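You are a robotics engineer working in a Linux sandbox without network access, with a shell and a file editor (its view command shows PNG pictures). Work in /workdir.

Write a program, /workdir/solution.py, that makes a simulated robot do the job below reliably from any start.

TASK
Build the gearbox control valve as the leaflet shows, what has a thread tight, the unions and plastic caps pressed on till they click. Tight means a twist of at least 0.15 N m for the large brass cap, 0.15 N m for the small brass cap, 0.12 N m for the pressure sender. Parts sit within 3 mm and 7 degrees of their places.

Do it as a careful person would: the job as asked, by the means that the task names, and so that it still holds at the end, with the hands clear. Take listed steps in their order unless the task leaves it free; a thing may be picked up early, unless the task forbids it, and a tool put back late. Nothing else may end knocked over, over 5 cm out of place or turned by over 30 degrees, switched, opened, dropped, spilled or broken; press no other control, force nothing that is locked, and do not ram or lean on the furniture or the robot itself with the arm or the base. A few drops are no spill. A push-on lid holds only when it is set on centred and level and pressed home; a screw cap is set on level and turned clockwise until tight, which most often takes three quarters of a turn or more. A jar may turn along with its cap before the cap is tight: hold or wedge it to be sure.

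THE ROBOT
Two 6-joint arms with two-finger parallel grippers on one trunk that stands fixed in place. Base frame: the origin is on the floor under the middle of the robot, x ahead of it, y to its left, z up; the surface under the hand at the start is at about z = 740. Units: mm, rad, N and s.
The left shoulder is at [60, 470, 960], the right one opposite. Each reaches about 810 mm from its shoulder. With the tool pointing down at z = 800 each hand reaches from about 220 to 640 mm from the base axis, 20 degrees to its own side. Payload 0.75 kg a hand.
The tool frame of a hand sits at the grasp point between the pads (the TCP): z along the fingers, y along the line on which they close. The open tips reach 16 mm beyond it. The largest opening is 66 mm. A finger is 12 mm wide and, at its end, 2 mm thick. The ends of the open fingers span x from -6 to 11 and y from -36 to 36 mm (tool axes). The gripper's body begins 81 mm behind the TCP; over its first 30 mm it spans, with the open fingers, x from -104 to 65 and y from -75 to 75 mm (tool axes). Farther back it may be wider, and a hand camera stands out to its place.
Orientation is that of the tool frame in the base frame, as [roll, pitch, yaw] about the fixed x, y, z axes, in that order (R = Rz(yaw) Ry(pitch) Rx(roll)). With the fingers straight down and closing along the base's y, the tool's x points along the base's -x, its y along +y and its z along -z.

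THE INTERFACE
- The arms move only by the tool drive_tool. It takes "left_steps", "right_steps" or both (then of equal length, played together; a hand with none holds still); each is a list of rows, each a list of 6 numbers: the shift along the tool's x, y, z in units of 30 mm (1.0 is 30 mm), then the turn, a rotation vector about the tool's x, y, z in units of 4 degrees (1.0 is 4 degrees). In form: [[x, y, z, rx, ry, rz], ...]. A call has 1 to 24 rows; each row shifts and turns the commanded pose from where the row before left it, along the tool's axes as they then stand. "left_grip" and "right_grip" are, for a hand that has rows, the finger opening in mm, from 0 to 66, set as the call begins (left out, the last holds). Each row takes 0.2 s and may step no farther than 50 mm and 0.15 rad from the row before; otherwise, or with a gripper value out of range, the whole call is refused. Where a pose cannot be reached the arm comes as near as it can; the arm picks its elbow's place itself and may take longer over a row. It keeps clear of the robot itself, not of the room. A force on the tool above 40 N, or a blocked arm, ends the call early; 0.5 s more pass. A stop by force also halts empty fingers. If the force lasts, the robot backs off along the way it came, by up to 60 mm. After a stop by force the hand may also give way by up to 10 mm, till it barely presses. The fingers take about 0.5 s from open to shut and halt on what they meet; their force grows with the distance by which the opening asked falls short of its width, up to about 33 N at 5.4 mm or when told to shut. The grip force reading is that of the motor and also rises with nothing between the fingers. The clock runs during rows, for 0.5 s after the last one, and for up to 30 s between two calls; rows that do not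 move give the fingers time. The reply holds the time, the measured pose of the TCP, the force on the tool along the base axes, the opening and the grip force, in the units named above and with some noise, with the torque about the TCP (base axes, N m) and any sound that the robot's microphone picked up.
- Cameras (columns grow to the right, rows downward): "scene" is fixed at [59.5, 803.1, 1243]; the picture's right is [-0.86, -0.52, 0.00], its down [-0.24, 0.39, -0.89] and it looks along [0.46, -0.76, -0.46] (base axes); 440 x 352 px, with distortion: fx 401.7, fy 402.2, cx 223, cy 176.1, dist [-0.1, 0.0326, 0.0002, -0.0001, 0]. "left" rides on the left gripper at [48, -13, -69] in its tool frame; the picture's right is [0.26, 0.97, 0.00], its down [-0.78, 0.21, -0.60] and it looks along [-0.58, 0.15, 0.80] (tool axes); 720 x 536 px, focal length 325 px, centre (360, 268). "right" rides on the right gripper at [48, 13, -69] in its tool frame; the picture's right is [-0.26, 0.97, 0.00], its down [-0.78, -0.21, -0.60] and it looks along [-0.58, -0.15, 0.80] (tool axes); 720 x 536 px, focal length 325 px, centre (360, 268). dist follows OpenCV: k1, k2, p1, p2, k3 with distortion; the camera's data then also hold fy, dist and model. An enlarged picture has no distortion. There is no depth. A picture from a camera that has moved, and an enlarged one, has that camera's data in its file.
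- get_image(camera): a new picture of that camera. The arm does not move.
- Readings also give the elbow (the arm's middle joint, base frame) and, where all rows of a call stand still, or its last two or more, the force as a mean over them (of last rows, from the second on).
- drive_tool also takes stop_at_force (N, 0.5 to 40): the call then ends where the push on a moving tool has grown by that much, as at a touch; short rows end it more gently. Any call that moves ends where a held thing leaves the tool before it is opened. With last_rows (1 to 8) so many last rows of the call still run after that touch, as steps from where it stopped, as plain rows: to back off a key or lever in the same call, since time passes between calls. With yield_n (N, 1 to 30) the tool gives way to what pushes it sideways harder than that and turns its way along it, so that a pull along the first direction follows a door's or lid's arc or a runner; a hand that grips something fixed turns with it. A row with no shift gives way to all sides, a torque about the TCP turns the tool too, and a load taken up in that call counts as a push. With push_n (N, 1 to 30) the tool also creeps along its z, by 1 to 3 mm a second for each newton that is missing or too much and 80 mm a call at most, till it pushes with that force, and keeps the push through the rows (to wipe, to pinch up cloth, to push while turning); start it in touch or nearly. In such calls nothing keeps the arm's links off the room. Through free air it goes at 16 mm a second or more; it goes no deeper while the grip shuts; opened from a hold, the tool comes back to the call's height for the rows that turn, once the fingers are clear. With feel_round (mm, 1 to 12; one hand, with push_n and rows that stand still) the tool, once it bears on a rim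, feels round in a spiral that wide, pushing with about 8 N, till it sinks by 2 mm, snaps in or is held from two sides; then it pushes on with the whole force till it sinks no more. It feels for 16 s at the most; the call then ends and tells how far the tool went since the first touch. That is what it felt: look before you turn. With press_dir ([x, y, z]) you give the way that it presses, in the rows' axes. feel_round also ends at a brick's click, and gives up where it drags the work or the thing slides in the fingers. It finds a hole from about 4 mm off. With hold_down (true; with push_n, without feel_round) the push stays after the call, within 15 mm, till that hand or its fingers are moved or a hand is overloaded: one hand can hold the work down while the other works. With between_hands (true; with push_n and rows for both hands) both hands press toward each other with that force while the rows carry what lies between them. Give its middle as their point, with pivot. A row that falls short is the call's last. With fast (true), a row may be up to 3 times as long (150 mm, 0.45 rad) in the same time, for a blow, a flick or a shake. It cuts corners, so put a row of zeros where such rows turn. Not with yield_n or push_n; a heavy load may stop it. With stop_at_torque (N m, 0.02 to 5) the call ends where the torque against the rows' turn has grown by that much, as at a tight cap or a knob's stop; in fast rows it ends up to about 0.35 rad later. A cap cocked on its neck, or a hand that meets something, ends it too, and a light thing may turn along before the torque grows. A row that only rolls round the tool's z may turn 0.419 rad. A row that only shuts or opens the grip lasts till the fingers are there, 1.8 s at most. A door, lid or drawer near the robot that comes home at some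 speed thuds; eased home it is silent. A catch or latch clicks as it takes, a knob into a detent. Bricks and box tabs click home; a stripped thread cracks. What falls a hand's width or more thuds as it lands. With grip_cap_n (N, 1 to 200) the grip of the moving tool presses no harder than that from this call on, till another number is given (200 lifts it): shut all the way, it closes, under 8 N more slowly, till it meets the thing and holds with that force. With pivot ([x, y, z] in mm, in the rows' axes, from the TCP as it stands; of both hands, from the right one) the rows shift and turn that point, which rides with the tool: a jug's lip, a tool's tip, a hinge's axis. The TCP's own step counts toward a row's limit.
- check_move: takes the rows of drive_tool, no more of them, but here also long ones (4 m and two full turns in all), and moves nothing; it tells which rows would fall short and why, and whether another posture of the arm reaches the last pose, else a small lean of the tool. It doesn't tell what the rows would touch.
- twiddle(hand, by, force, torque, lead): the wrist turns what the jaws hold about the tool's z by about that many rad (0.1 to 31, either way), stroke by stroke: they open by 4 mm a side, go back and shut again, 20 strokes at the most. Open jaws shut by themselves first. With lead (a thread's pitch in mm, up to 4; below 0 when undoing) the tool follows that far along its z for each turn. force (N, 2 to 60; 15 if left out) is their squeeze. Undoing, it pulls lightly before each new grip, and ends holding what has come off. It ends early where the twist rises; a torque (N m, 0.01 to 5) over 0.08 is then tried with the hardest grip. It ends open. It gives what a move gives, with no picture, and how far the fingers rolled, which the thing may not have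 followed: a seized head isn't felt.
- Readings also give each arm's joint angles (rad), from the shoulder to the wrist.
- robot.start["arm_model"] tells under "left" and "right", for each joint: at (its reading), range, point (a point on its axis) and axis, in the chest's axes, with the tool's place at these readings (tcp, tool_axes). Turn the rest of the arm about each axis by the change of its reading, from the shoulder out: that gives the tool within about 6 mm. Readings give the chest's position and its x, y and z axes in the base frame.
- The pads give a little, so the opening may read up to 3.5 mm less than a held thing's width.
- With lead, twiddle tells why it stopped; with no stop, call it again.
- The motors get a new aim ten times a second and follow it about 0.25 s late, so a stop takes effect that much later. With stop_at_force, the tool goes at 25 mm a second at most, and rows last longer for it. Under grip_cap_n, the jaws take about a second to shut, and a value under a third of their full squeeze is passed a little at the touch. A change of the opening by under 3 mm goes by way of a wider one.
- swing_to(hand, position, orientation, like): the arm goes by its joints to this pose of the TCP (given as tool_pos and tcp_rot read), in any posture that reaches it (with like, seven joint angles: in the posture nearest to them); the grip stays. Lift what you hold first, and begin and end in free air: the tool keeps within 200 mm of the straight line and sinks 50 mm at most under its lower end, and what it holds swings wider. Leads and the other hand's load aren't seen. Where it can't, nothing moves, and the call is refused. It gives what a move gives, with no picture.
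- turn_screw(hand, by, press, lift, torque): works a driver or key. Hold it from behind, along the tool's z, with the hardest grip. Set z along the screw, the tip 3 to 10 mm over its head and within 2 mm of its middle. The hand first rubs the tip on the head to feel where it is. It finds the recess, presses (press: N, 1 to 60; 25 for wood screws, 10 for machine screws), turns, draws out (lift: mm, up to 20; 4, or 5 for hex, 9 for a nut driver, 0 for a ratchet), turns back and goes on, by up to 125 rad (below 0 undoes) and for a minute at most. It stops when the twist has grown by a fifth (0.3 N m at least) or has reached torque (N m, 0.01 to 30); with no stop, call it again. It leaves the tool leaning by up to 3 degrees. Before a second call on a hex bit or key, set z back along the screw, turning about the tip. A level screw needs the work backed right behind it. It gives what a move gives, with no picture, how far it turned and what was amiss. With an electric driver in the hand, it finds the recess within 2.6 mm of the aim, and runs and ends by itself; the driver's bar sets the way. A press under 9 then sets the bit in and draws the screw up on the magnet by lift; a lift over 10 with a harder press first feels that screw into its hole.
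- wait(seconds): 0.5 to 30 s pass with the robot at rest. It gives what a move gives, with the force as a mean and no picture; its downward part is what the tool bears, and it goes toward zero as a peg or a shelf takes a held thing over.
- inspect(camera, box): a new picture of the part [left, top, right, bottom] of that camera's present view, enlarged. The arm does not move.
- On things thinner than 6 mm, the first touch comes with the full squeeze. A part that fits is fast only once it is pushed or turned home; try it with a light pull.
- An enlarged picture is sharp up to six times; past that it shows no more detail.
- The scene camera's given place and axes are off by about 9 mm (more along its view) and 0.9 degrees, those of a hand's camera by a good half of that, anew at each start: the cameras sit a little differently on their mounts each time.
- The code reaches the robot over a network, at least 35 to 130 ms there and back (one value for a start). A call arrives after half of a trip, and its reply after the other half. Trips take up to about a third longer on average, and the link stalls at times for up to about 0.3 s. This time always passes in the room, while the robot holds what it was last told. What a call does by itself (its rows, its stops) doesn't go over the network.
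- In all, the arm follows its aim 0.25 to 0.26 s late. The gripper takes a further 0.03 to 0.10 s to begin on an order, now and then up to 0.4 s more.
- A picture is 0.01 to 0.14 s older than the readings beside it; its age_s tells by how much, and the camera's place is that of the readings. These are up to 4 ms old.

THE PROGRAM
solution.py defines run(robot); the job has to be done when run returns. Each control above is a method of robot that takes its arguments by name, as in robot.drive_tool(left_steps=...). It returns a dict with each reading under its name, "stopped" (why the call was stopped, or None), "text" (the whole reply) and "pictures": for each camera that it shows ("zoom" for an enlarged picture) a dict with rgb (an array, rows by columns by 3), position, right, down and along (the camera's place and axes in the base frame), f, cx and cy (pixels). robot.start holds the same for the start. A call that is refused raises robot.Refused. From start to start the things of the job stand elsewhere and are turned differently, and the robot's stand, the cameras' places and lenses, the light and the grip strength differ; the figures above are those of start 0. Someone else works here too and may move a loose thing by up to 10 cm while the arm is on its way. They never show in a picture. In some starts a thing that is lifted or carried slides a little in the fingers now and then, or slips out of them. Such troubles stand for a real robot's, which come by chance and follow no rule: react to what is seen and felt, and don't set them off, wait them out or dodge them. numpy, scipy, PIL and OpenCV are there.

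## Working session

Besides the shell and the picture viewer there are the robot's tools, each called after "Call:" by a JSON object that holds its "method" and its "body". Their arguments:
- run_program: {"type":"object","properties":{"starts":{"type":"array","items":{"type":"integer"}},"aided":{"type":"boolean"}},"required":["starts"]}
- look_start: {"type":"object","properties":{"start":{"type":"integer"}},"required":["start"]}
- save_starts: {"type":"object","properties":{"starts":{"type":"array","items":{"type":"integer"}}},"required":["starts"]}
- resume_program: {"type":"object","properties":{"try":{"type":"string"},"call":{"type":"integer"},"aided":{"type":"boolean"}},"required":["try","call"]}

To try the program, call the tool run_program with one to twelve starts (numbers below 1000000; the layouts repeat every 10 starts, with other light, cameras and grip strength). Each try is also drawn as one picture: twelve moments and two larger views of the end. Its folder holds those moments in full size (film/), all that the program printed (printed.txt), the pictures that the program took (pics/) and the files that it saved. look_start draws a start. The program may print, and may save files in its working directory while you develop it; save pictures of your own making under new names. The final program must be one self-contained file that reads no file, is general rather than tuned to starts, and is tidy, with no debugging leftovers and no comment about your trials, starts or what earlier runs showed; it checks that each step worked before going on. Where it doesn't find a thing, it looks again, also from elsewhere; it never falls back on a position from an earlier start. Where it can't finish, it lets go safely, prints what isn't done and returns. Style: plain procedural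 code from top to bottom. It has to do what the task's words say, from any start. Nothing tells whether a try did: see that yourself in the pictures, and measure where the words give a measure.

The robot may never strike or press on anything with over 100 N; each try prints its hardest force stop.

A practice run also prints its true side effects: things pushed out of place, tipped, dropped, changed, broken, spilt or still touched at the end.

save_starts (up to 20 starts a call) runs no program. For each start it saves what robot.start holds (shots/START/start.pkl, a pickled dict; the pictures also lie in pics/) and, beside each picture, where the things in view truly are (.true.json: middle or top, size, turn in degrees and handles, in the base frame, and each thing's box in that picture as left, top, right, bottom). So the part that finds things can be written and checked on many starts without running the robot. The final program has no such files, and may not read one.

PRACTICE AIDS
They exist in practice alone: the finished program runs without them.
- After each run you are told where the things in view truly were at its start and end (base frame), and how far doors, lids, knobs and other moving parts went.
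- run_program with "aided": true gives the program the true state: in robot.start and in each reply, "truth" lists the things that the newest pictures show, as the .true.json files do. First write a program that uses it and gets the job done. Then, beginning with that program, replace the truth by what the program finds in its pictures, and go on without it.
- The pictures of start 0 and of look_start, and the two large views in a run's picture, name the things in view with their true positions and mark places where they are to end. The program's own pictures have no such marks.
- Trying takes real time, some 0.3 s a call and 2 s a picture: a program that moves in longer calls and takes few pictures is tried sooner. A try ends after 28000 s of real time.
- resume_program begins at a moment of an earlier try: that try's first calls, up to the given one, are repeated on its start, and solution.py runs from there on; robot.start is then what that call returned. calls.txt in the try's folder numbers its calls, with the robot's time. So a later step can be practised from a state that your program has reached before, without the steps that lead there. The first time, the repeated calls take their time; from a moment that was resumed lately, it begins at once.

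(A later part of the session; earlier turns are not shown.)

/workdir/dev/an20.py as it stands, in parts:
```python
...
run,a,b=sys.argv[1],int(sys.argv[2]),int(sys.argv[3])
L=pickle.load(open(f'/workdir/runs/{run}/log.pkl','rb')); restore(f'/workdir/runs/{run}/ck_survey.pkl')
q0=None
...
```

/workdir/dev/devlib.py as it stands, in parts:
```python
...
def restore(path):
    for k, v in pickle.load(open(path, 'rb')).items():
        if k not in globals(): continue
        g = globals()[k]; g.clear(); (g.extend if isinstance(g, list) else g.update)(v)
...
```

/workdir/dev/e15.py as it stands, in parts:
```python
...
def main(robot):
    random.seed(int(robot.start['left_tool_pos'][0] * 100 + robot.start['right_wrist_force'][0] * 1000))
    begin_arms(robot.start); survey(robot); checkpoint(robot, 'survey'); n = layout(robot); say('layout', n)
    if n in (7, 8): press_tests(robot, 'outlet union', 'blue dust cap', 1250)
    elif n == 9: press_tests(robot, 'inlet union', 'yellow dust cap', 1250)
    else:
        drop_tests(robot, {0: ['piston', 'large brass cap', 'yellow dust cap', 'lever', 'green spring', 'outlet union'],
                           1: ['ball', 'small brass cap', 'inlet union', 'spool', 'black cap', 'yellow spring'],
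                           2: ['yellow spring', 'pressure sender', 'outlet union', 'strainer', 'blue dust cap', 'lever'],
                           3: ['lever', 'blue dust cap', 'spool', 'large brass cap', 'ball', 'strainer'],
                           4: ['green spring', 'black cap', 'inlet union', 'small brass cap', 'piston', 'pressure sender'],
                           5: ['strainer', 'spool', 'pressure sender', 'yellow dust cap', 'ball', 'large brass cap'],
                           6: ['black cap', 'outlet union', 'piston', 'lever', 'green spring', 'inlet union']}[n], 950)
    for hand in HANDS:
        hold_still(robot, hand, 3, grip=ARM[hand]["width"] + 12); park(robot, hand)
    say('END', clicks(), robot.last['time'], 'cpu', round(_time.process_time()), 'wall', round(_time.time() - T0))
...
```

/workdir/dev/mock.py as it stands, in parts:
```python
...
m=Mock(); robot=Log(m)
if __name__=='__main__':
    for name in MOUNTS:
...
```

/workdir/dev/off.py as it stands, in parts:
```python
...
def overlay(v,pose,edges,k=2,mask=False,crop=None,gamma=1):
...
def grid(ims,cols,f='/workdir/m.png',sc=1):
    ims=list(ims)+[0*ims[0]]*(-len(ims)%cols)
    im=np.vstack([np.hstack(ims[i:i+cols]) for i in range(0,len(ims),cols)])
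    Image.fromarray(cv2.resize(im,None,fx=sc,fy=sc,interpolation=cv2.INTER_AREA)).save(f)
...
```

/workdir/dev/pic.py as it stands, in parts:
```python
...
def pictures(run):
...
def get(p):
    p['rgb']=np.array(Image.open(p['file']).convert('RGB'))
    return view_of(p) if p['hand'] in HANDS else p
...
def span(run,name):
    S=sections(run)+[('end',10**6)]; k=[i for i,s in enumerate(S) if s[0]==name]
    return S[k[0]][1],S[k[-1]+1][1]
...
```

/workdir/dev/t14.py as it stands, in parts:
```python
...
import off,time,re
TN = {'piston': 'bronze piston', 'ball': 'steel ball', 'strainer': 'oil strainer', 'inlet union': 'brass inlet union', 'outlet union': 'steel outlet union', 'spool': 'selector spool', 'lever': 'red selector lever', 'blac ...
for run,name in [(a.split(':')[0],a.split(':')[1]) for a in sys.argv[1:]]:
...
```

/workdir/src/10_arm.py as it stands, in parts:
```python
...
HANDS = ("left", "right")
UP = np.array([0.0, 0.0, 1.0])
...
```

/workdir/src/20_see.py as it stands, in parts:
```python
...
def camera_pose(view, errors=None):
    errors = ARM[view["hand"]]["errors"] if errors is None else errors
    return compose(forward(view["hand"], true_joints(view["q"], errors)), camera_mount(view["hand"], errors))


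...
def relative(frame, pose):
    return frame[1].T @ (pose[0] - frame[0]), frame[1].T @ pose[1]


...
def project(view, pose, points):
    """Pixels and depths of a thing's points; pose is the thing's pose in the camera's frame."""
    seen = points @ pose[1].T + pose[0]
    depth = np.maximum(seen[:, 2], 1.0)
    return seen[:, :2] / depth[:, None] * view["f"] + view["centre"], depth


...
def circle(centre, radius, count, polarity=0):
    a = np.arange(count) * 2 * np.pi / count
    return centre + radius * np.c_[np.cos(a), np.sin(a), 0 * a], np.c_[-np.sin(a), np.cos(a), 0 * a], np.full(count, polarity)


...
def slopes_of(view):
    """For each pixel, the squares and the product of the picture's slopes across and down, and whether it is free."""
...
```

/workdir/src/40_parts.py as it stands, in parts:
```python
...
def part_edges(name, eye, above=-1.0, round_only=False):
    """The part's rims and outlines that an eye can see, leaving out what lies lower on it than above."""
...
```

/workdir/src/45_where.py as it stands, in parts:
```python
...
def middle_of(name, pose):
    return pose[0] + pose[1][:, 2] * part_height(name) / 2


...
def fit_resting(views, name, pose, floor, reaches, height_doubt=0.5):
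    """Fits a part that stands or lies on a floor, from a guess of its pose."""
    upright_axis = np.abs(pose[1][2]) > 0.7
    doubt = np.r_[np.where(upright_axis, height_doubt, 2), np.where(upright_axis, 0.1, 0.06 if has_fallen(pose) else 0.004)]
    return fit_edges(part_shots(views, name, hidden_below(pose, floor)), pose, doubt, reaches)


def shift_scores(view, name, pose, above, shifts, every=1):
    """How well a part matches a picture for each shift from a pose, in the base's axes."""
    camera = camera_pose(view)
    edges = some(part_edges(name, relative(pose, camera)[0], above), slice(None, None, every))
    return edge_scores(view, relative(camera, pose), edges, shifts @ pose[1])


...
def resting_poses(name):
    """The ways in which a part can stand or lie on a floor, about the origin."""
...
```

```bash
cd /workdir/dev; cat > t15.py <<'EOF'
# show search picture pair number k of a part, with the true place marked
from pic import *
TN = {'piston': 'bronze piston', 'ball': 'steel ball', 'strainer': 'oil strainer', 'inlet union': 'brass inlet union', 'outlet union': 'steel outlet union', 'spool': 'selector spool', 'lever': 'red selector lever', 'black cap': 'black lever cap'}
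def pairs(run,name):
    P,L=pictures(run); a,b=span(run,name)
    l=[p for p in P if a<p['call']<=b and p['kind'] in HANDS and p['r'][p['kind']+'_width']>63]
    return list(zip(l[::2],l[1::2]))
if __name__=='__main__':
    run,name,ks=sys.argv[1],sys.argv[2],[int(k) for k in sys.argv[3:]]
    restore(f'/workdir/runs/{run}/ck_survey.pkl'); ims=[]
    for k in ks:
        for p in pairs(run,name)[k]:
            v=get(p); t=p['truth'][TN.get(name,name)]; cam=camera_pose(v)
            u=project(v,relative(cam,(np.zeros(3),np.eye(3))),np.array([t['centre']],float))[0][0]
            xx,yy,_,free=cv2.split(slopes_of(v)); busy=cv2.GaussianBlur(np.minimum(xx+yy,6)*free,(0,0),7)
            im=(255*(v['rgb']/255)**0.8).astype('u1').copy(); cv2.circle(im,tuple(u.astype(int).tolist()),45,(255,0,255),1); ims.append(im)
            print(p['call'],t['centre'],u.round(),busy[int(np.clip(u[1],0,535)),int(np.clip(u[0],0,719))])
    grid(ims,2,sc=0.8)
EOF
python3 t15.py 024_start42 "outlet union" 2
```

```text
271 [328.0, 87.0, 750.0] [372. 176.] 4.8577595
273 [328.0, 87.0, 750.0] [357. 168.] 4.625279
```

View /workdir/m.png

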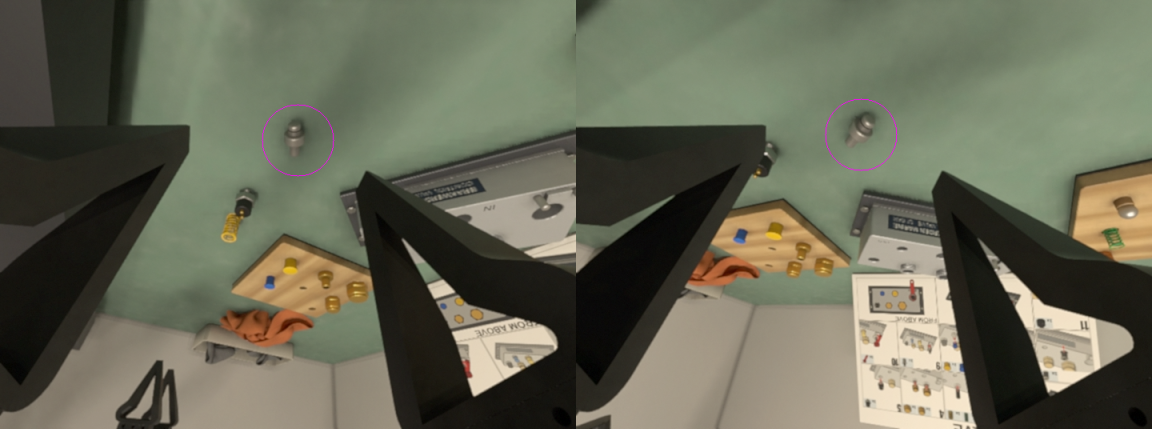

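```bash
cd /workdir/dev; cat > t16.py <<'EOF'
from t15 import *
run,name,k=sys.argv[1],sys.argv[2],int(sys.argv[3]); restore(f'/workdir/runs/{run}/ck_pressure_sender.pkl')
pp=pairs(run,name)[k]; views=[get(p) for p in pp]; t=pp[0]['truth'][TN.get(name,name)]; print(t)
c=np.array(t['centre'],float); ims=[]
shifts=np.mgrid[-24:25:1.5,-24:25:1.5,0:1].reshape(3,-1).T
for v in views:
    G=[]
    for p,R in resting_poses(name):
        s=shift_scores(v,name,(c*[1,1,0]+740*UP+p,R),-1,shifts,3); G.append((s.max(),(c*[1,1,0]+740*UP+p+shifts[s.argmax()],R)))
    G.sort(key=lambda g:-g[0])
    for s,g in G[:4]:
        f=fit_resting(views,name,g,740,(5,3,2),1.5); print(round(s,2),middle_of(name,g).round(),round(np.degrees(np.arccos(g[1][2,2]))),round(np.degrees(np.arctan2(g[1][1,2],g[1][0,2]))),'fit',middle_of(name,f[0]).round(),round(f[1],2),f[2])
    g=G[0][1]; f=fit_resting(views,name,g,740,(5,3,2),1.5)[0]
    for w in views: cam=camera_pose(w); ims.append(overlay(w,relative(cam,f),part_edges(name,relative(f,cam)[0]),k=4,crop=280))
grid(ims,4)
EOF
python3 t16.py 024_start42 "outlet union" 2 | cut -c1-250
```

```text
{'name': 'steel outlet union', 'centre': [328.0, 87.0, 750.0], 'size': [20.0, 20.0, 34.0], 'yaw': -148.0, 'tilt': 90, 'foot_top_z': [736.0, 764.0]}
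0.34 [319.  96. 757.] 0 0 fit [319.  96. 757.] 0.32 120
0.26 [324.  87. 750.] 109 -60 fit [324.  86. 748.] 0.53 185
0.26 [320.  92. 750.] 109 -75 fit [321.  91. 748.] 0.43 148
0.26 [325.  82. 752.] 68 -60 fit [326.  82. 751.] 0.33 132
0.29 [322.  92. 750.] 109 -45 fit [323.  90. 747.] 0.44 146
0.27 [318.  96. 752.] 68 135 fit [319.  95. 750.] 0.43 156
0.27 [324.  90. 750.] 90 135 fit [324.  89. 748.] 0.37 145
0.27 [324.  87. 750.] 90 -60 fit [324.  86. 750.] 0.69 259
```

View /workdir/m.png

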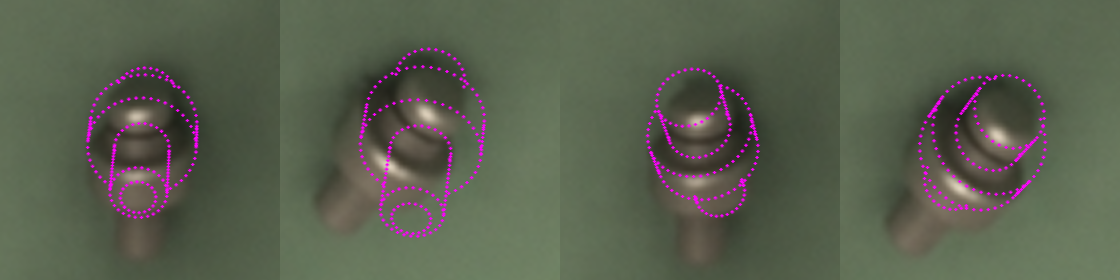

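```bash
cd /workdir && wc -l src/*.py && cat build.sh && cat src/10_arm.py
```

```text
  370 src/10_arm.py
  378 src/20_see.py
   80 src/30_survey.py
  115 src/40_parts.py
  215 src/45_where.py
  301 src/50_handle.py
  287 src/60_mount.py
   17 src/90_run.py
 1763 total
#!/bin/bash
# build.sh [experiment]   (lines ending in #DEV are dropped from the final program)
cd /workdir
if [ -z "$1" ]; then cat src/*.py | grep -v '#DEV$' > solution.py; else cat src/[1-8]*.py dev/devlib.py dev/$1.py > solution.py; fi
python3 -m py_compile solution.py && wc -l solution.py
python3 dev/chk.py
"""Builds the gearbox control valve.

Units are mm, rad and N, except where a name says degrees. Poses are (position, rotation matrix) in the
base frame. The joint readings are off by some degrees, so both arms first calibrate themselves on the
valve block, the two boards and their own fingertips; all later poses are true ones.
"""
import cv2
import numpy as np
from scipy.optimize import least_squares
from scipy.spatial.transform import Rotation

HANDS = ("left", "right")
UP = np.array([0.0, 0.0, 1.0])
TABLE_Z = 740.0


class Trouble(Exception):
    """A step did not work."""


# ---------------------------------------------------------------- arm geometry

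SHOULDER = {"left": np.array([60.0, 470.0, 960.0]), "right": np.array([60.0, -470.0, 960.0])}
UPPER_ARM, FOREARM, HAND_LENGTH = np.array([59.55, 0.0, 300.0]), 300.0, 199.8
JOINT_SIGN = {"left": np.array([-1, 1, 1, -1, 1, -1]), "right": np.ones(6)}
JOINT_STIFFNESS = np.array([43, 265, 227, 10.4, 37, 10.4])  # N m per rad
FULL_REACH = 582.0
ARM = {}
SOUNDS = []


def rot_z(angle):
    c, s = np.cos(angle), np.sin(angle)
    return np.array([[c, -s, 0], [s, c, 0], [0, 0, 1.0]])


def rot_y(angle):
    c, s = np.cos(angle), np.sin(angle)
    return np.array([[c, 0, s], [0, 1.0, 0], [-s, 0, c]])


def rot(vector):
    return cv2.Rodrigues(np.asarray(vector, float))[0]


def rot_vector(R):
    return Rotation.from_matrix(R).as_rotvec()


def yaw_of(R):
    return np.degrees(np.arctan2(R[1, 0], R[0, 0]))


def raised(pose, height):
    return pose[0] + height * UP, pose[1]


def leaning(yaw, lean):
    """Fingers down, but leaning so that they point away along yaw (both in degrees)."""
    return rot_z(np.radians(yaw)) @ rot_y(-np.radians(lean)) @ np.diag([-1.0, 1.0, -1.0])


def bearing(hand, point):
    """Direction from the shoulder to a point, in degrees."""
    return np.degrees(np.arctan2(point[1] - SHOULDER[hand][1], point[0] - SHOULDER[hand][0]))


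def forward(hand, q):
    upper = rot_z(q[0]) @ rot_y(q[1])
    fore = upper @ rot_y(q[2])
    R = fore @ rot_z(q[3]) @ rot_y(q[4]) @ rot_z(q[5])
    return SHOULDER[hand] + upper @ UPPER_ARM + fore[:, 2] * FOREARM + R[:, 2] * HAND_LENGTH, R


def jacobian(hand, q):
    upper = rot_z(q[0]) @ rot_y(q[1])
    fore = upper @ rot_y(q[2])
    rolled = fore @ rot_z(q[3])
    along = (rolled @ rot_y(q[4]))[:, 2]
    wrist = along * HAND_LENGTH
    elbow = wrist + fore[:, 2] * FOREARM
    shoulder = elbow + upper @ UPPER_ARM
    axes = np.array([UP, upper[:, 1], upper[:, 1], fore[:, 2], rolled[:, 1], along])
    return np.vstack([np.cross(axes, [shoulder, shoulder, elbow, wrist, wrist, wrist]).T, axes.T])


def stretch(hand, p, R):
    """Distance from the shoulder to the wrist."""
    return np.linalg.norm(p - R[:, 2] * HAND_LENGTH - SHOULDER[hand])


def inverse(hand, p, R):
    wrist = p - R[:, 2] * HAND_LENGTH - SHOULDER[hand]
    upper, kink = np.linalg.norm(UPPER_ARM), np.arctan2(UPPER_ARM[0], UPPER_ARM[2])
    bend = np.arccos(np.clip((wrist @ wrist - upper**2 - FOREARM**2) / (2 * upper * FOREARM), -1, 0.993))
    base = np.arctan2(wrist[1], wrist[0])
    lift = np.arctan2(np.hypot(wrist[0], wrist[1]), wrist[2]) - kink
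    lift -= np.arctan2(FOREARM * np.sin(bend), upper + FOREARM * np.cos(bend))
    M = (rot_z(base) @ rot_y(lift + bend + kink)).T @ R
    return np.array([base, lift, bend + kink, np.arctan2(M[1, 2], M[0, 2]), np.arccos(np.clip(M[2, 2], -1, 1)),
                     np.arctan2(M[2, 1], -M[2, 0])])


def gravity_load(q):
    """Rough torque of the arm's own weight on each joint, in N m."""
    upper, fore = q[1] + 0.196, q[1] + q[2]
    outward = np.sin(fore) * np.cos(q[4]) + np.cos(fore) * np.sin(q[4]) * np.cos(q[3])
    pitch = np.cos(fore) * np.sin(q[4]) + np.sin(fore) * np.cos(q[4]) * np.cos(q[3])
    elbow = 3.7 * np.sin(fore) + 0.8 * outward
    return np.array([0, 6.0 * np.sin(upper) + elbow, elbow, -0.8 * np.sin(fore) * np.sin(q[4]) * np.sin(q[3]), 0.8 * pitch, 0])


def true_joints(q, errors):
    """errors: 6 joint offsets, 6 sags per N m, then the camera mount's turn and shift."""
    return q + errors[:6] + errors[6:12] * gravity_load(q)


def true_pose(hand, q=None):
    return forward(hand, true_joints(ARM[hand]["q"] if q is None else q, ARM[hand]["errors"]))


def joints_for(hand, p, R):
    """The joint readings at which the tool truly has this pose."""
    wanted = q = inverse(hand, p, R)
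    for _ in range(3):
        q = q + wanted - true_joints(q, ARM[hand]["errors"])
    return q


def refined_joints(hand, q, pose):
    """Joint angles near q that agree with a read pose, which has more digits."""
    p, R = forward(hand, q)
    weight = np.array([16, 16, 16, 1500, 1500, 1500])
    miss = np.r_[pose[0] - p, rot_vector(pose[1] @ R.T)] * weight
    A = np.vstack([jacobian(hand, q) * weight[:, None], np.eye(6) * 2500])
    return q + np.linalg.lstsq(A, np.r_[miss, np.zeros(6)], rcond=None)[0]


def note_readings(reply):
    for hand in HANDS:
        q = np.array(reply[hand + "_joint angles"])[[0, 1, 3, 4, 5, 6]] * JOINT_SIGN[hand]
        pose = np.array(reply[hand + "_tool_pos"]), Rotation.from_euler("xyz", reply[hand + "_tcp_rot"]).as_matrix()
        ARM[hand].update(q=refined_joints(hand, q, pose), width=reply[hand + "_width"])
    if reply.get("heard"):
        SOUNDS.append(str(reply["heard"]))


def clicks():
    """How many catches have been heard to take, less those heard to come loose again."""
    return sum(sound.count("snap") + sound.count("click") - sound.count("pop") for sound in SOUNDS)


def awkwardness(hand, p, R):
    """Above 0 where the arm is overstretched or its wrist nearly straight or twisted far round."""
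    q = inverse(hand, p, R)
    return max((stretch(hand, p, R) - FULL_REACH) / 50, 0.33 - q[4], abs(q[3]) - 2.0, abs(q[5]) - 2.7)


# ---------------------------------------------------------------- moving

def begin_arms(start):
    for hand in HANDS:
        p, R = forward(hand, np.array(start["arm_model"][hand]["at"])[[0, 1, 3, 4, 5, 6]] * JOINT_SIGN[hand])
        picture = start["pictures"][hand]
        ARM[hand] = {"errors": np.zeros(18), "command": (p, R), "heading": np.zeros(6), "held": None,
                     "mount": (R.T @ (picture["position"] - p), R.T @ camera_axes(picture))}
    note_readings(start)


def joint_lag(q, heading):
    """Friction keeps each joint behind its command, by an amount that depends on the way it is going."""
    load = gravity_load(q)[1]
    lag = -heading * np.array([2.5, 0, 5.5, 1.5, 2.5, 2.5])
    lag[1] = np.interp(heading[1], [-1, 1], [4.2 * load - 2, 1.5 * load - 19])
    return lag / 1000


def drive(robot, hand, rows, grip=None, **options):
    if grip is not None:
        options[hand + "_grip"] = float(np.clip(grip, 0, 66))
    for first in range(0, len(rows), 24):
        try:
            reply = robot.drive_tool(**{hand + "_steps": rows[first:first + 24]}, **options)
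        except robot.Refused as refusal:
            raise Trouble(f"a move was refused: {refusal}")
        note_readings(reply)
        if reply["stopped"]:
            break
    if reply["stopped"]:
        ARM[hand]["command"] = forward(hand, ARM[hand]["q"])
    ARM[hand]["force"], ARM[hand]["torque"] = np.array(reply[hand + "_wrist_force"]), np.array(reply[hand + "_wrist_torque"])
    return reply


def hold_still(robot, hand, rows, **options):
    return drive(robot, hand, [[0.0] * 6] * rows, **options)


def send(robot, hand, commands, rest=1, **options):
    """Drives through a list of commanded poses."""
    p, R = ARM[hand]["command"]
    rows = []
    for p_next, R_next in commands:
        turn = rot_vector(R.T @ R_next)
        parts = int(max(np.linalg.norm(p_next - p) / 48, np.linalg.norm(turn) / 0.14)) + 1
        shift = (p_next - p) / parts
        for _ in range(parts):
            rows.append((R.T @ shift / 30).tolist() + (np.degrees(turn) / parts / 4).tolist())
            R = R @ rot(turn / parts)
        p = p_next
    ARM[hand]["command"] = p, R
    return drive(robot, hand, rows + [[0.0] * 6] * rest, **options)


def point_jacobian(hand, q, point):
    q = true_joints(q, ARM[hand]["errors"])
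    J = jacobian(hand, q)
    J[:3] += np.cross(J[3:].T, forward(hand, q)[1] @ point).T
    return J


def follow(robot, hand, path, press=None, **options):
    """Moves through a list of joint readings. press is (point of the tool, downward force) for a move in contact.
    In free air, what is missed at the end corrects the next move."""
    arm = ARM[hand]
    last, commands = arm["q"].copy(), []
    for q in path:
        moves = np.abs(q - last) > np.array([0.5, 1.5, 2, 3, 3, 3]) / 1000
        arm["heading"] = np.where(moves, np.sign(q - last), arm["heading"])
        last[moves] = q[moves]
        beyond = 0 if press is None else -press[1] * point_jacobian(hand, q, press[0])[2] / 1000 / JOINT_STIFFNESS
        commands.append(forward(hand, q - joint_lag(q, arm["heading"]) + beyond))
    reply = send(robot, hand, commands, **options)
    if press is None:
        if reply["stopped"]:
            raise Trouble(f"the {hand} arm was stopped: {reply['stopped']}")
        (p, R), (p_meant, R_meant) = forward(hand, arm["q"]), forward(hand, path[-1])
        arm["command"] = arm["command"][0] + 0.7 * (p - p_meant), rot(0.6 * rot_vector(R @ R_meant.T)) @ arm["command"][1]
    return reply


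def line(hand, start, end, step=20.0):
    turn = rot_vector(start[1].T @ end[1])
    count = int(max(np.linalg.norm(end[0] - start[0]) / step, np.linalg.norm(turn) / 0.09)) + 1
    return [joints_for(hand, start[0] + (end[0] - start[0]) * k / count, start[1] @ rot(turn * k / count)) for k in range(1, count + 1)]


def move(robot, hand, pose, step=20.0, **options):
    """A straight line to a true pose."""
    return follow(robot, hand, line(hand, true_pose(hand), pose, step), **options)


def travel(robot, hand, pose, height=0.0, **options):
    """A long way to a true pose: up to a height, across by turning the joints evenly, and down."""
    start = true_pose(hand)
    first, last = [(np.r_[p[:2], max(p[2], height)], R) for p, R in (start, pose)]
    path = line(hand, start, first) if first[0][2] > start[0][2] + 3 else [ARM[hand]["q"]]
    q_first, q_last = path[-1], joints_for(hand, *last)
    count = int(max(np.linalg.norm(last[0] - first[0]) / 36, np.abs(q_last - q_first).max() / 0.11)) + 2
    for share in np.linspace(0, 1, count + 1)[1:]:
        p, R = true_pose(hand, q_first + (q_last - q_first) * share)
        path.append(joints_for(hand, np.r_[p[:2], max(p[2], min(first[0][2], last[0][2]))], R))
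    if last[0][2] > pose[0][2]:
        path += line(hand, last, pose)
    return follow(robot, hand, path, **options)


def place_of(hand, point):
    p, R = true_pose(hand)
    return p + R @ point


def arm_axes(hand, point):
    """Columns: away from the shoulder, across the arm, up."""
    return rot_z(np.radians(bearing(hand, point)))


def steer(robot, hand, point, goal, step, slope=0.0):
    """One step of a point of the tool up or down, toward a line that rises from a goal and leans outward by slope.
    The step is a pure shift, since every small turn of the tool upsets its place by a millimetre."""
    arm, axes = ARM[hand], arm_axes(hand, goal)
    out, across, height = axes.T @ (place_of(hand, point) - goal)
    sideways = -0.6 * across
    if abs(across) > 0.4 and np.sign(sideways) != arm["heading"][0]:
        arm["heading"][0] = np.sign(sideways)
        sideways += 1.4 * np.sign(sideways)
    outward = slope * step - (0.5 if slope else 0.15) * (out - slope * height)
    p, R = arm["command"]
    rows = 1 + int(abs(step) / 3)
    send(robot, hand, [(p + axes @ [outward, sideways, step] * k / rows, R) for k in range(1, rows + 1)], rest=0)


def lower(robot, hand, point, goal, slope=0.0, beyond=0.0):
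    """Lets a point of the tool down to a goal, or a little beyond it, in small steps. False if it comes to bear first."""
    behind = 0.0
    for _ in range(int((place_of(hand, point)[2] - goal[2]) / 2) + 8):
        height = place_of(hand, point)[2] - goal[2] + beyond
        if height < 0.5:
            return True
        step = min(2.2, height + 0.6)
        steer(robot, hand, point, goal, -step, slope)
        behind = 0.7 * behind + step - (height - (place_of(hand, point)[2] - goal[2] + beyond))
        trace('lower', arm_axes(hand, goal).T @ (place_of(hand, point) - goal), ARM[hand]['force'][2], round(behind, 1), lags(hand)) #DEV
        if behind > 2.5 and ARM[hand]["force"][2] > 3.5:
            break
    return False


def lift(robot, hand, point, height):
    """Draws a point of the tool straight up in small steps. False if it is held back."""
    start = place_of(hand, point)
    bear(robot, hand, point, raised(true_pose(hand), 3), -0.1)
    for _ in range(int(height / 4) + 6):
        trace('lift', arm_axes(hand, start).T @ (place_of(hand, point) - start), ARM[hand]['force'][2]) #DEV
        if place_of(hand, point)[2] > start[2] + height:
            return True
        if ARM[hand]["force"][2] < -12:
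            break
        steer(robot, hand, point, start, 4.0)
    return False


def bear(robot, hand, point, pose, force, **options):
    """In contact, heads for a pose close by and presses down with a point of the tool.
    The elbow keeps still, as the friction would upset the force; the wrist makes up for it."""
    arm = ARM[hand]
    J, weight = point_jacobian(hand, arm["q"], point), np.array([1, 1, 1, 60, 60, 60])
    miss = np.r_[pose[0] + pose[1] @ point - place_of(hand, point), rot_vector(pose[1] @ true_pose(hand)[1].T)]
    change = np.linalg.lstsq(J * weight[:, None] * [1, 1, 0, 1, 1, 1], miss * weight, rcond=None)[0]
    arm["heading"] = np.array([0, np.sign(force), 0, 0, 0, 0.0])
    q = arm["q"] + change - joint_lag(arm["q"], arm["heading"]) - force * J[2] / 1000 / JOINT_STIFFNESS
    return send(robot, hand, [forward(hand, q)], **options)


def sink(robot, hand, point, pose, force):
    """Presses the tool down toward a pose with no more than about that force, or till something clicks.
    Returns the height that is left."""
    load, resting, fallen, goal, heard, clicked = 0.1, 0, 0.0, pose[0] + pose[1] @ point, len(SOUNDS), clicks()
    height = place_of(hand, point)[2] - goal[2]
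    for _ in range(30):
        if height < 0.7 or resting == 2 or len(SOUNDS) > heard and clicks() >= clicked:
            break
        if fallen > 1.5 and height > 7:
            follow(robot, hand, [joints_for(hand, *raised(pose, height - 5))], press=(point, load))
        else:
            bear(robot, hand, point, raised(pose, max(height - 2.5, 0)), load)
        fallen = height - (place_of(hand, point)[2] - goal[2])
        height -= fallen
        trace('sink', arm_axes(hand, goal).T @ (place_of(hand, point) - goal), 'push %.1f' % load, ARM[hand]['force'][2], lags(hand), np.degrees(rot_vector(true_pose(hand)[1] @ pose[1].T))) #DEV
        resting = resting + 1 if fallen < 0.3 and load >= force else 0
        load = np.clip(load + (min(1 + load / 4, 1.6) if fallen < 1 else min(3 - fallen, 0) / 2), 0.1, force)
    return height


def yielding(hand, point, direction):
    """How far each joint's command has to lead for every newton that a point of the tool pushes along a direction."""
    return direction @ point_jacobian(hand, ARM[hand]["q"], point)[:3] / 1000 / JOINT_STIFFNESS


def push(robot, hand, point, direction, forces, done):
    """Pushes with a point of the tool along a direction, with one force after another till done() is true, and eases off again."""
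    relaxed, lead = ARM[hand]["command"], yielding(hand, point, direction)
    start = place_of(hand, point) #DEV
    for force in forces:
        reply = send(robot, hand, [forward(hand, inverse(hand, *relaxed) + force * lead)], rest=0)
        trace('push', round(force, 1), arm_axes(hand, start).T @ (place_of(hand, point) - start), ARM[hand]['force'][2], lags(hand)) #DEV
        if done() or reply["stopped"]:
            break
    send(robot, hand, [relaxed])
    return force #DEV
```

```bash
cd /workdir && cat src/60_mount.py src/90_run.py
```

```text
# ---------------------------------------------------------------- mounting

THREAD_TURN, THREAD_PITCH = 1440, 1.5  # degrees from the start of a thread to its seat; mm
APPROACH_SLOPE = 0.7  # coming down toward the shoulder, all joints keep sliding one way and the arm is at its most exact
TRIAL_OFFSETS = ((0, 0), (0, 0), (1.1, 0), (-1.1, 0), (0, -1.2), (0, 1.2), (2.2, 0), (1.1, -1.8), (1.1, 1.8))


def sweep_of(name):
    """How far the hand turns either way in a screwing stroke, in degrees. Only a round head may do with less than 30."""
    if MOUNTS[name][3] != "screw":
        return 0
    foot = mount_pose(name)[0]
    return 30 if by_flats(name) or grip_strain("left", name, foot, bearing("left", foot), MOST_LEAN - 4, 30) == 0 else 18


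def way_in(name, held):
    """How far the fingers take a part into its port. They stay clear of the rim, and leave a catch to the fingertips."""
    _, meets, end, how = MOUNTS[name]
    clear = rim_height(name) + 3 - ((TIP_CORNERS - held[0]) @ held[1][:, 2]).min()
    return {"drop": meets - max(end, clear), "screw": 6 if by_flats(name) else 4, "click": 6.5, "set": meets - end + 1}[how]


def slide_in(robot, aim, yaw, way):
    """Presses the held part lightly into its port, giving way where the chamfer pushes it aside. Returns how deep it went."""
    held = ARM["left"]["held"]
    goal = aim - (way if way <= 6.5 else 4) * UP
    for _ in range(4):
        left = sink(robot, "left", held[0], holding_pose(held, goal, yaw), 4)
        foot = place_of("left", held[0])
        depth, aside = aim[2] - foot[2], (foot - goal)[:2]
        say('    sunk', arm_axes('left', aim).T @ (foot - aim), 'way', round(way, 1), np.degrees(compose(true_pose('left'), held)[1][:2, 2])) #DEV
        if depth > way - 1.5:
            break
        if left < 0.7:
            goal = np.r_[foot[:2], aim[2] - way]
        elif depth > 0.5 and np.linalg.norm(aside) > 0.5:
            goal[:2] += 1.3 * aside
        else:
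            break
    return depth


def turning(centre, start, angles):
    """The path that turns the left tool clockwise from a start pose about the upright axis through centre."""
    return [joints_for("left", centre + R @ (start[0] - centre), R @ start[1]) for R in (rot_z(-np.radians(angle)) for angle in angles)]


def twist(robot, centre, start, angles, force=0.0, **options):
    """Turns a gripped part, and goes on where a jolt of the thread has ended the move. Returns the twist felt."""
    for _ in range(3):
        reply = follow(robot, "left", turning(centre, start, angles), press=(start[1].T @ (centre - start[0]), force), rest=0, **options)
        if not reply["stopped"]:
            return ARM["left"]["torque"][2]
        done = yaw_of(start[1] @ true_pose("left")[1].T)
        angles = [angle for angle in angles[:-1] if angle > done] + [angles[-1]]
    raise Trouble(f"the hand was stopped while screwing: {reply['stopped']}")


def thread_takes(robot, name):
    """Gives the seated part a first turn and tries it with a light pull."""
    foot = ARM["left"]["held"][0]
    twist(robot, place_of("left", foot), true_pose("left"), np.linspace(0, sweep_of(name), 6)[1:], 3)
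    seat = place_of("left", foot)
    for pull in (2.5, 4.5, 6.5):
        bear(robot, "left", foot, true_pose("left"), -pull)
        say('  pull', (place_of('left', foot) - seat).round(1), round(seat[2] - FIXTURES['block'][2], 1), ARM['left']['force'][2]) #DEV
        if place_of("left", foot)[2] > seat[2] + 2.5:
            return False
        if ARM["left"]["force"][2] < -9:
            break
    return True


def enter(robot, name, yaw):
    """Brings the held part into its port or over its stem, trying round it till it goes.
    Returns the place where the part met the port, and the tool's yaw."""
    _, meets, _, how = MOUNTS[name]
    first = meets + (10 if by_flats(name) else 0)  # a brass cap first has to pass over its spring
    axes = arm_axes("left", mount_pose(name)[0])
    slant = axes @ [APPROACH_SLOPE, 0, 1]
    for attempt, (out, across) in enumerate(TRIAL_OFFSETS):
        above = holding_pose(ARM["left"]["held"], mount_pose(name, first)[0] + 16 * slant, yaw)
        travel(robot, "left", above, 0 if attempt else carrying_height(name), rest=2)
        view = look(robot, "left")
        held = find_in_hand(view, name)
        say('  carried', truth(robot, name), 'stretch', round(stretch('left', *above))) #DEV
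        block = find_block(view, [(name, compose(true_pose("left"), held))])
        mouth, way = mount_pose(name, meets, block)[0], way_in(name, held)
        if name == "lever":
            yaw += yaw_of(held[1].T @ holding_pose(held, mouth, yaw)[1].T @ block[1])
        aim = mouth + axes @ [out + 0.4, across, first - meets]
        move(robot, "left", holding_pose(held, aim + 8 * slant, yaw), step=5)
        lower(robot, "left", held[0], aim, APPROACH_SLOPE, beyond=0.5)
        at = axes.T @ (place_of("left", held[0]) - mouth) #DEV
        depth = slide_in(robot, mouth + axes @ [out, across, 0], yaw, way)
        say('  enter', attempt, 'from', at, 'to', axes.T @ (place_of("left", held[0]) - mouth), round(way, 1)) #DEV
        enough = {"drop": min(way - 1.5, 8), "screw": 2.5 if by_flats(name) else -3, "click": way - 1.5, "set": way - 3}[how]
        if depth > enough and (how != "screw" or thread_takes(robot, name)):
            return mouth, yaw
        if not lift(robot, "left", held[0], first - meets + max(depth, 0) + 3):
            return mouth, yaw
    raise Trouble(f"the {name} does not go in")


def shut_and_turn(robot, name, centre, angle):
    """Shuts the fingers evenly on the part and turns it by an angle. Returns the pose it began in and the twist felt."""
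    p, R = true_pose("left")
    start = p + R[:, 1] * (R[:, 1] @ (centre - p)), R
    felt = twist(robot, centre, start, np.r_[0, 0, np.linspace(0, angle, int(angle / 7.6) + 2)], grip=0)
    if not holds("left", name, True):
        raise Trouble(f"the {name} is not at its port")
    return start, felt


def is_tight(twists, hard):
    """Whether the twists felt in small steps show the hard stop at the seat, or stay high for longer than the way to it."""
    return twists[-1] > hard or len(twists) >= 8 and min(twists[-8:]) > hard / 2


def screw_in(robot, name, mouth, yaw):
    """Turns the part in stroke by stroke. A brass cap goes on in small steps till it is tight. The sender is turned by its
    round head till the fingers slip on it, and then tightened by its hexagon."""
    held, sweep, width = ARM["left"]["held"], sweep_of(name), PARTS[name]["grip"][1]
    centre = np.r_[mouth[:2], place_of("left", held[0])[2]]
    ARM["left"]["held"] = None
    careful_from, loose, firm = THREAD_TURN + (-60 if by_flats(name) else 200), [], []
    for turned in range(sweep, THREAD_TURN + (300 if by_flats(name) else 60), 2 * sweep):
        back = np.r_[[2 * sweep] * 2, np.linspace(2 * sweep, 0, sweep // 4 + 2)]
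        follow(robot, "left", turning(centre, holding_pose(held, centre, yaw + sweep), back), rest=0, grip=width + 12)
        at = arm_axes('left', centre).T @ (place_of('left', held[0]) - centre) #DEV
        quick = np.clip(careful_from - turned, 0, 2 * sweep)
        start, felt = shut_and_turn(robot, name, centre, quick)
        trace('stroke', turned, 'Tz', felt, 'at start', at, 'end', arm_axes('left', centre).T @ (place_of('left', held[0]) - centre), ARM['left']['width'], ARM['left']['force']) #DEV
        if by_flats(name) and loose and felt - np.median(loose) > 0.25:
            careful_from = turned
        elif quick:
            loose.append(felt)
        for angle in np.arange(quick + 4, 2 * sweep + 1, 4):
            firm.append(twist(robot, centre, start, [angle]) - np.median(loose))
            if turned + angle > THREAD_TURN - 25 and is_tight(firm, 0.36):
                say('  tight at', turned + angle, 'loose', np.median(loose), np.array(firm)) #DEV
                return open_fingers(robot, name)
        centre[2] -= THREAD_PITCH * 2 * sweep / 360 * (turned < THREAD_TURN)
    say('  strokes done', np.median(loose), np.array(loose[-5:]), np.array(firm)) #DEV
    if by_flats(name):
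        raise Trouble(f"the {name} does not get tight")
    tighten_hexagon(robot, name, np.median(loose))


def open_fingers(robot, name):
    ARM["left"]["held"] = PAD, np.eye(3)
    let_go(robot, "left", name)


def look_down_on(robot, name):
    """Backs away from a part that was let go. Returns a picture of it and the block's pose in that."""
    move(robot, "left", raised(true_pose("left"), 28), step=7, rest=2)
    view = look(robot, "left")
    return view, find_block(view, [(name, mount_pose(name))] if stands_out(name) else [])


def hexagon_pose(view, name, block):
    """A mounted part's pose, turned as the picture shows its hexagon."""
    foot, low = mount_pose(name, block=block)[0], PARTS[name]["hexagon"][1] - 0.5
    fits = [fit_edges(part_shots([view], name, low), (foot + 0.7 * UP, rot_z(angle)), [0.5, 0.5, 0.7, 0.003, 0.003, 0.1], (4, 3, 2))
            for angle in np.radians(np.arange(0, 60, 6))]
    say('  hexagon', [(round(yaw_of(f[0][1])), f[2]) for f in fits]) #DEV
    return foot, max(fits, key=lambda fit: fit[2])[0][1]


def tighten_hexagon(robot, name, loose):
    """Grips the sender's hexagon with the fingertips just above the block, and turns it in small steps till it is tight."""
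    firm = []
    for _ in range(8):
        open_fingers(robot, name)
        view, block = look_down_on(robot, name)
        pose = hexagon_pose(view, name, block)
        centre = np.r_[pose[0][:2], block[0][2]]
        grips = [clear_of_floor(name, (centre - R @ PAD, R), centre[2] + 1.5)
                 for lean in range(8, MOST_LEAN + 7, 2) for R in (leaning(yaw, lean) for yaw in flat_yaws(pose, bearing("left", centre)))]
        grip = min(grips, key=lambda tool: max(awkwardness("left", *tool) - 0.15, 0))
        travel(robot, "left", raised(grip, 30), grip=PARTS[name]["hexagon"][0] + 8)
        move(robot, "left", raised(grip, 9), step=6)
        lower(robot, "left", PAD, grip[0] + grip[1] @ PAD, beyond=-0.3)
        state(robot, 'left', '  low', grip) #DEV
        start, _ = shut_and_turn(robot, name, centre, 0)
        for angle in range(3, 25, 3):
            firm.append(twist(robot, centre, start, [angle]) - loose)
            if is_tight(firm, 0.3):
                say('  hex tight', angle, ARM['left']['width'], np.array(firm), round(yaw_of(grip[1]) % 60), round(stretch('left', *grip)), truth(robot, name)) #DEV
                return open_fingers(robot, name)
    say('  not tight', np.array(firm)) #DEV
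    raise Trouble(f"the {name} does not get tight")


def bore_shows(view, name, block):
    *middle, radius = PORTS[MOUNTS[name][0]]
    shots = [(view, camera_pose(view), lambda eye: circle(np.array(middle), radius, 40, 1))]
    return fit_edges(shots, block, [0.3, 0.3, 0.3, 0.001, 0.001, 0.001], (2, 2))[1] > 0.56


def height_above_seat(view, name, block):
    """How far a part stands above its place. One that ends deep in its bore counts as there if it doesn't stick out."""
    pose, sunk = mount_pose(name, block=block), rim_height(name) - MOUNTS[name][2]
    shifts = np.outer(np.arange(-2 if stands_out(name) else sunk + 5 - part_height(name), 60, 0.5), UP)
    scores = shift_scores(view, name, pose, sunk + 0.5 if stands_out(name) else part_height(name) - 8, shifts)
    say('  seat', shifts[scores.argmax()][2], scores.max().round(2), 'at end', scores[:12].max().round(2)) #DEV
    if not stands_out(name) and (scores.max() < 0.4 or bore_shows(view, name, block)):
        return 0.0
    if scores.max() < 0.22:
        raise Trouble(f"the {name} is not seen at its port")
    return shifts[(scores * np.where(shifts[:, 2] < 4, 1.3, 1)).argmax(), 2]


def press_top(robot, name, block, height, force):
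    """Presses on a part that stands by a height above its place with the shut fingertips, till it clicks or that force is reached.
    True if they came down to the rim of its port."""
    top, R = mount_pose(name, MOUNTS[name][2] + part_height(name) + height + 1, block)[0], true_pose("left")[1]
    tip = TIP_CORNERS[0] - [1, 0, 0]
    move(robot, "left", (top + 18 * UP - R @ tip, R), step=9, grip=0)
    move(robot, "left", (top + 10 * UP - R @ tip, R), step=4)
    lower(robot, "left", tip, top, beyond=-2.5)
    rim = block[0][2] + rim_height(name)
    aim = np.r_[(place_of("left", tip)[:2] + top[:2]) / 2, max(top[2] - height - 7, rim + 2)]
    reached = aim[2] + sink(robot, "left", tip, (aim - R @ tip, R), force)
    say('  pressed', arm_axes('left', top).T @ (place_of('left', tip) - top), ARM['left']['force'], clicks(), SOUNDS[-2:]) #DEV
    lift(robot, "left", tip, 4)
    return reached < rim + 3.5


def click_home(robot, name, block, height):
    """Presses a part on till all catches so far hold. One that has sprung only takes again after it has been lifted a little."""
    wanted = sum(MOUNTS[other][3] == "click" for other in MOUNTED + [name])
    R = true_pose("left")[1]
    for force in (12, 14, 16, 18, 20, 20, 20, 20, 20):
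        if clicks() >= wanted:
            return
        heard = len(SOUNDS)
        press_top(robot, name, block, height, force)
        height = 1.0
        if clicks() < wanted and (SOUNDS[-1].endswith("pop") if len(SOUNDS) > heard else force > 12):
            pose = mount_pose(name, block=block)
            grip_part(robot, "left", name, pose, max(pose[0][2], block[0][2]), R)
            lift(robot, "left", ARM["left"]["held"][0], 2.5)
            let_go(robot, "left", name)
            view, block = look_down_on(robot, name)
            height = height_above_seat(view, name, block)
    if clicks() < wanted:
        raise Trouble(f"the {name} does not click")


def fasten(robot, name, mouth, yaw):
    """Lets go of a part that has entered its port, screws or presses it home, and checks that it sits where it should."""
    how = MOUNTS[name][3]
    LOST[name] = mouth
    if how == "screw":
        screw_in(robot, name, mouth, yaw)
    else:
        let_go(robot, "left", name)
    for attempt in range(3):
        view, block = look_down_on(robot, name)
        height = height_above_seat(view, name, block)
        if how == "click" and attempt == 0:
            click_home(robot, name, block, height)
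        elif height < 4 or press_top(robot, name, block, height, 4) and not stands_out(name):
            del LOST[name]
            return
    raise Trouble(f"the {name} does not go home")


def mount(robot, name):
    """Mounts a part, and starts anew with it after a mishap."""
    for _ in range(6):
        try:
            if "block" in LOST:
                search_block(robot)
            fasten(robot, name, *enter(robot, name, fetch(robot, name, sweep_of(name))))
            MOUNTED.append(name)
            return
        except Trouble as trouble:
            print(f"Mishap: {trouble}.")
            say('TROUBLE', trouble, truth(robot, name), [ARM[h]['width'] for h in HANDS]) #DEV
            for hand in HANDS:
                free_hand(robot, hand, name)
    raise Trouble(f"the {name} could not be mounted")


def run(robot):
    begin_arms(robot.start)
    try:
        survey(robot)
        for name in MOUNTS:
            mount(robot, name)
        print("The valve is built.")
    except Trouble as trouble:
        print(f"Gave up: {trouble}. Not mounted: {', '.join(name for name in MOUNTS if name not in MOUNTED)}.")
    for hand in HANDS:
        try:
            hold_still(robot, hand, 3, grip=ARM[hand]["width"] + 12)
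            park(robot, hand)
        except Trouble as trouble:
            print(f"The {hand} hand could not be parked: {trouble}.")
```

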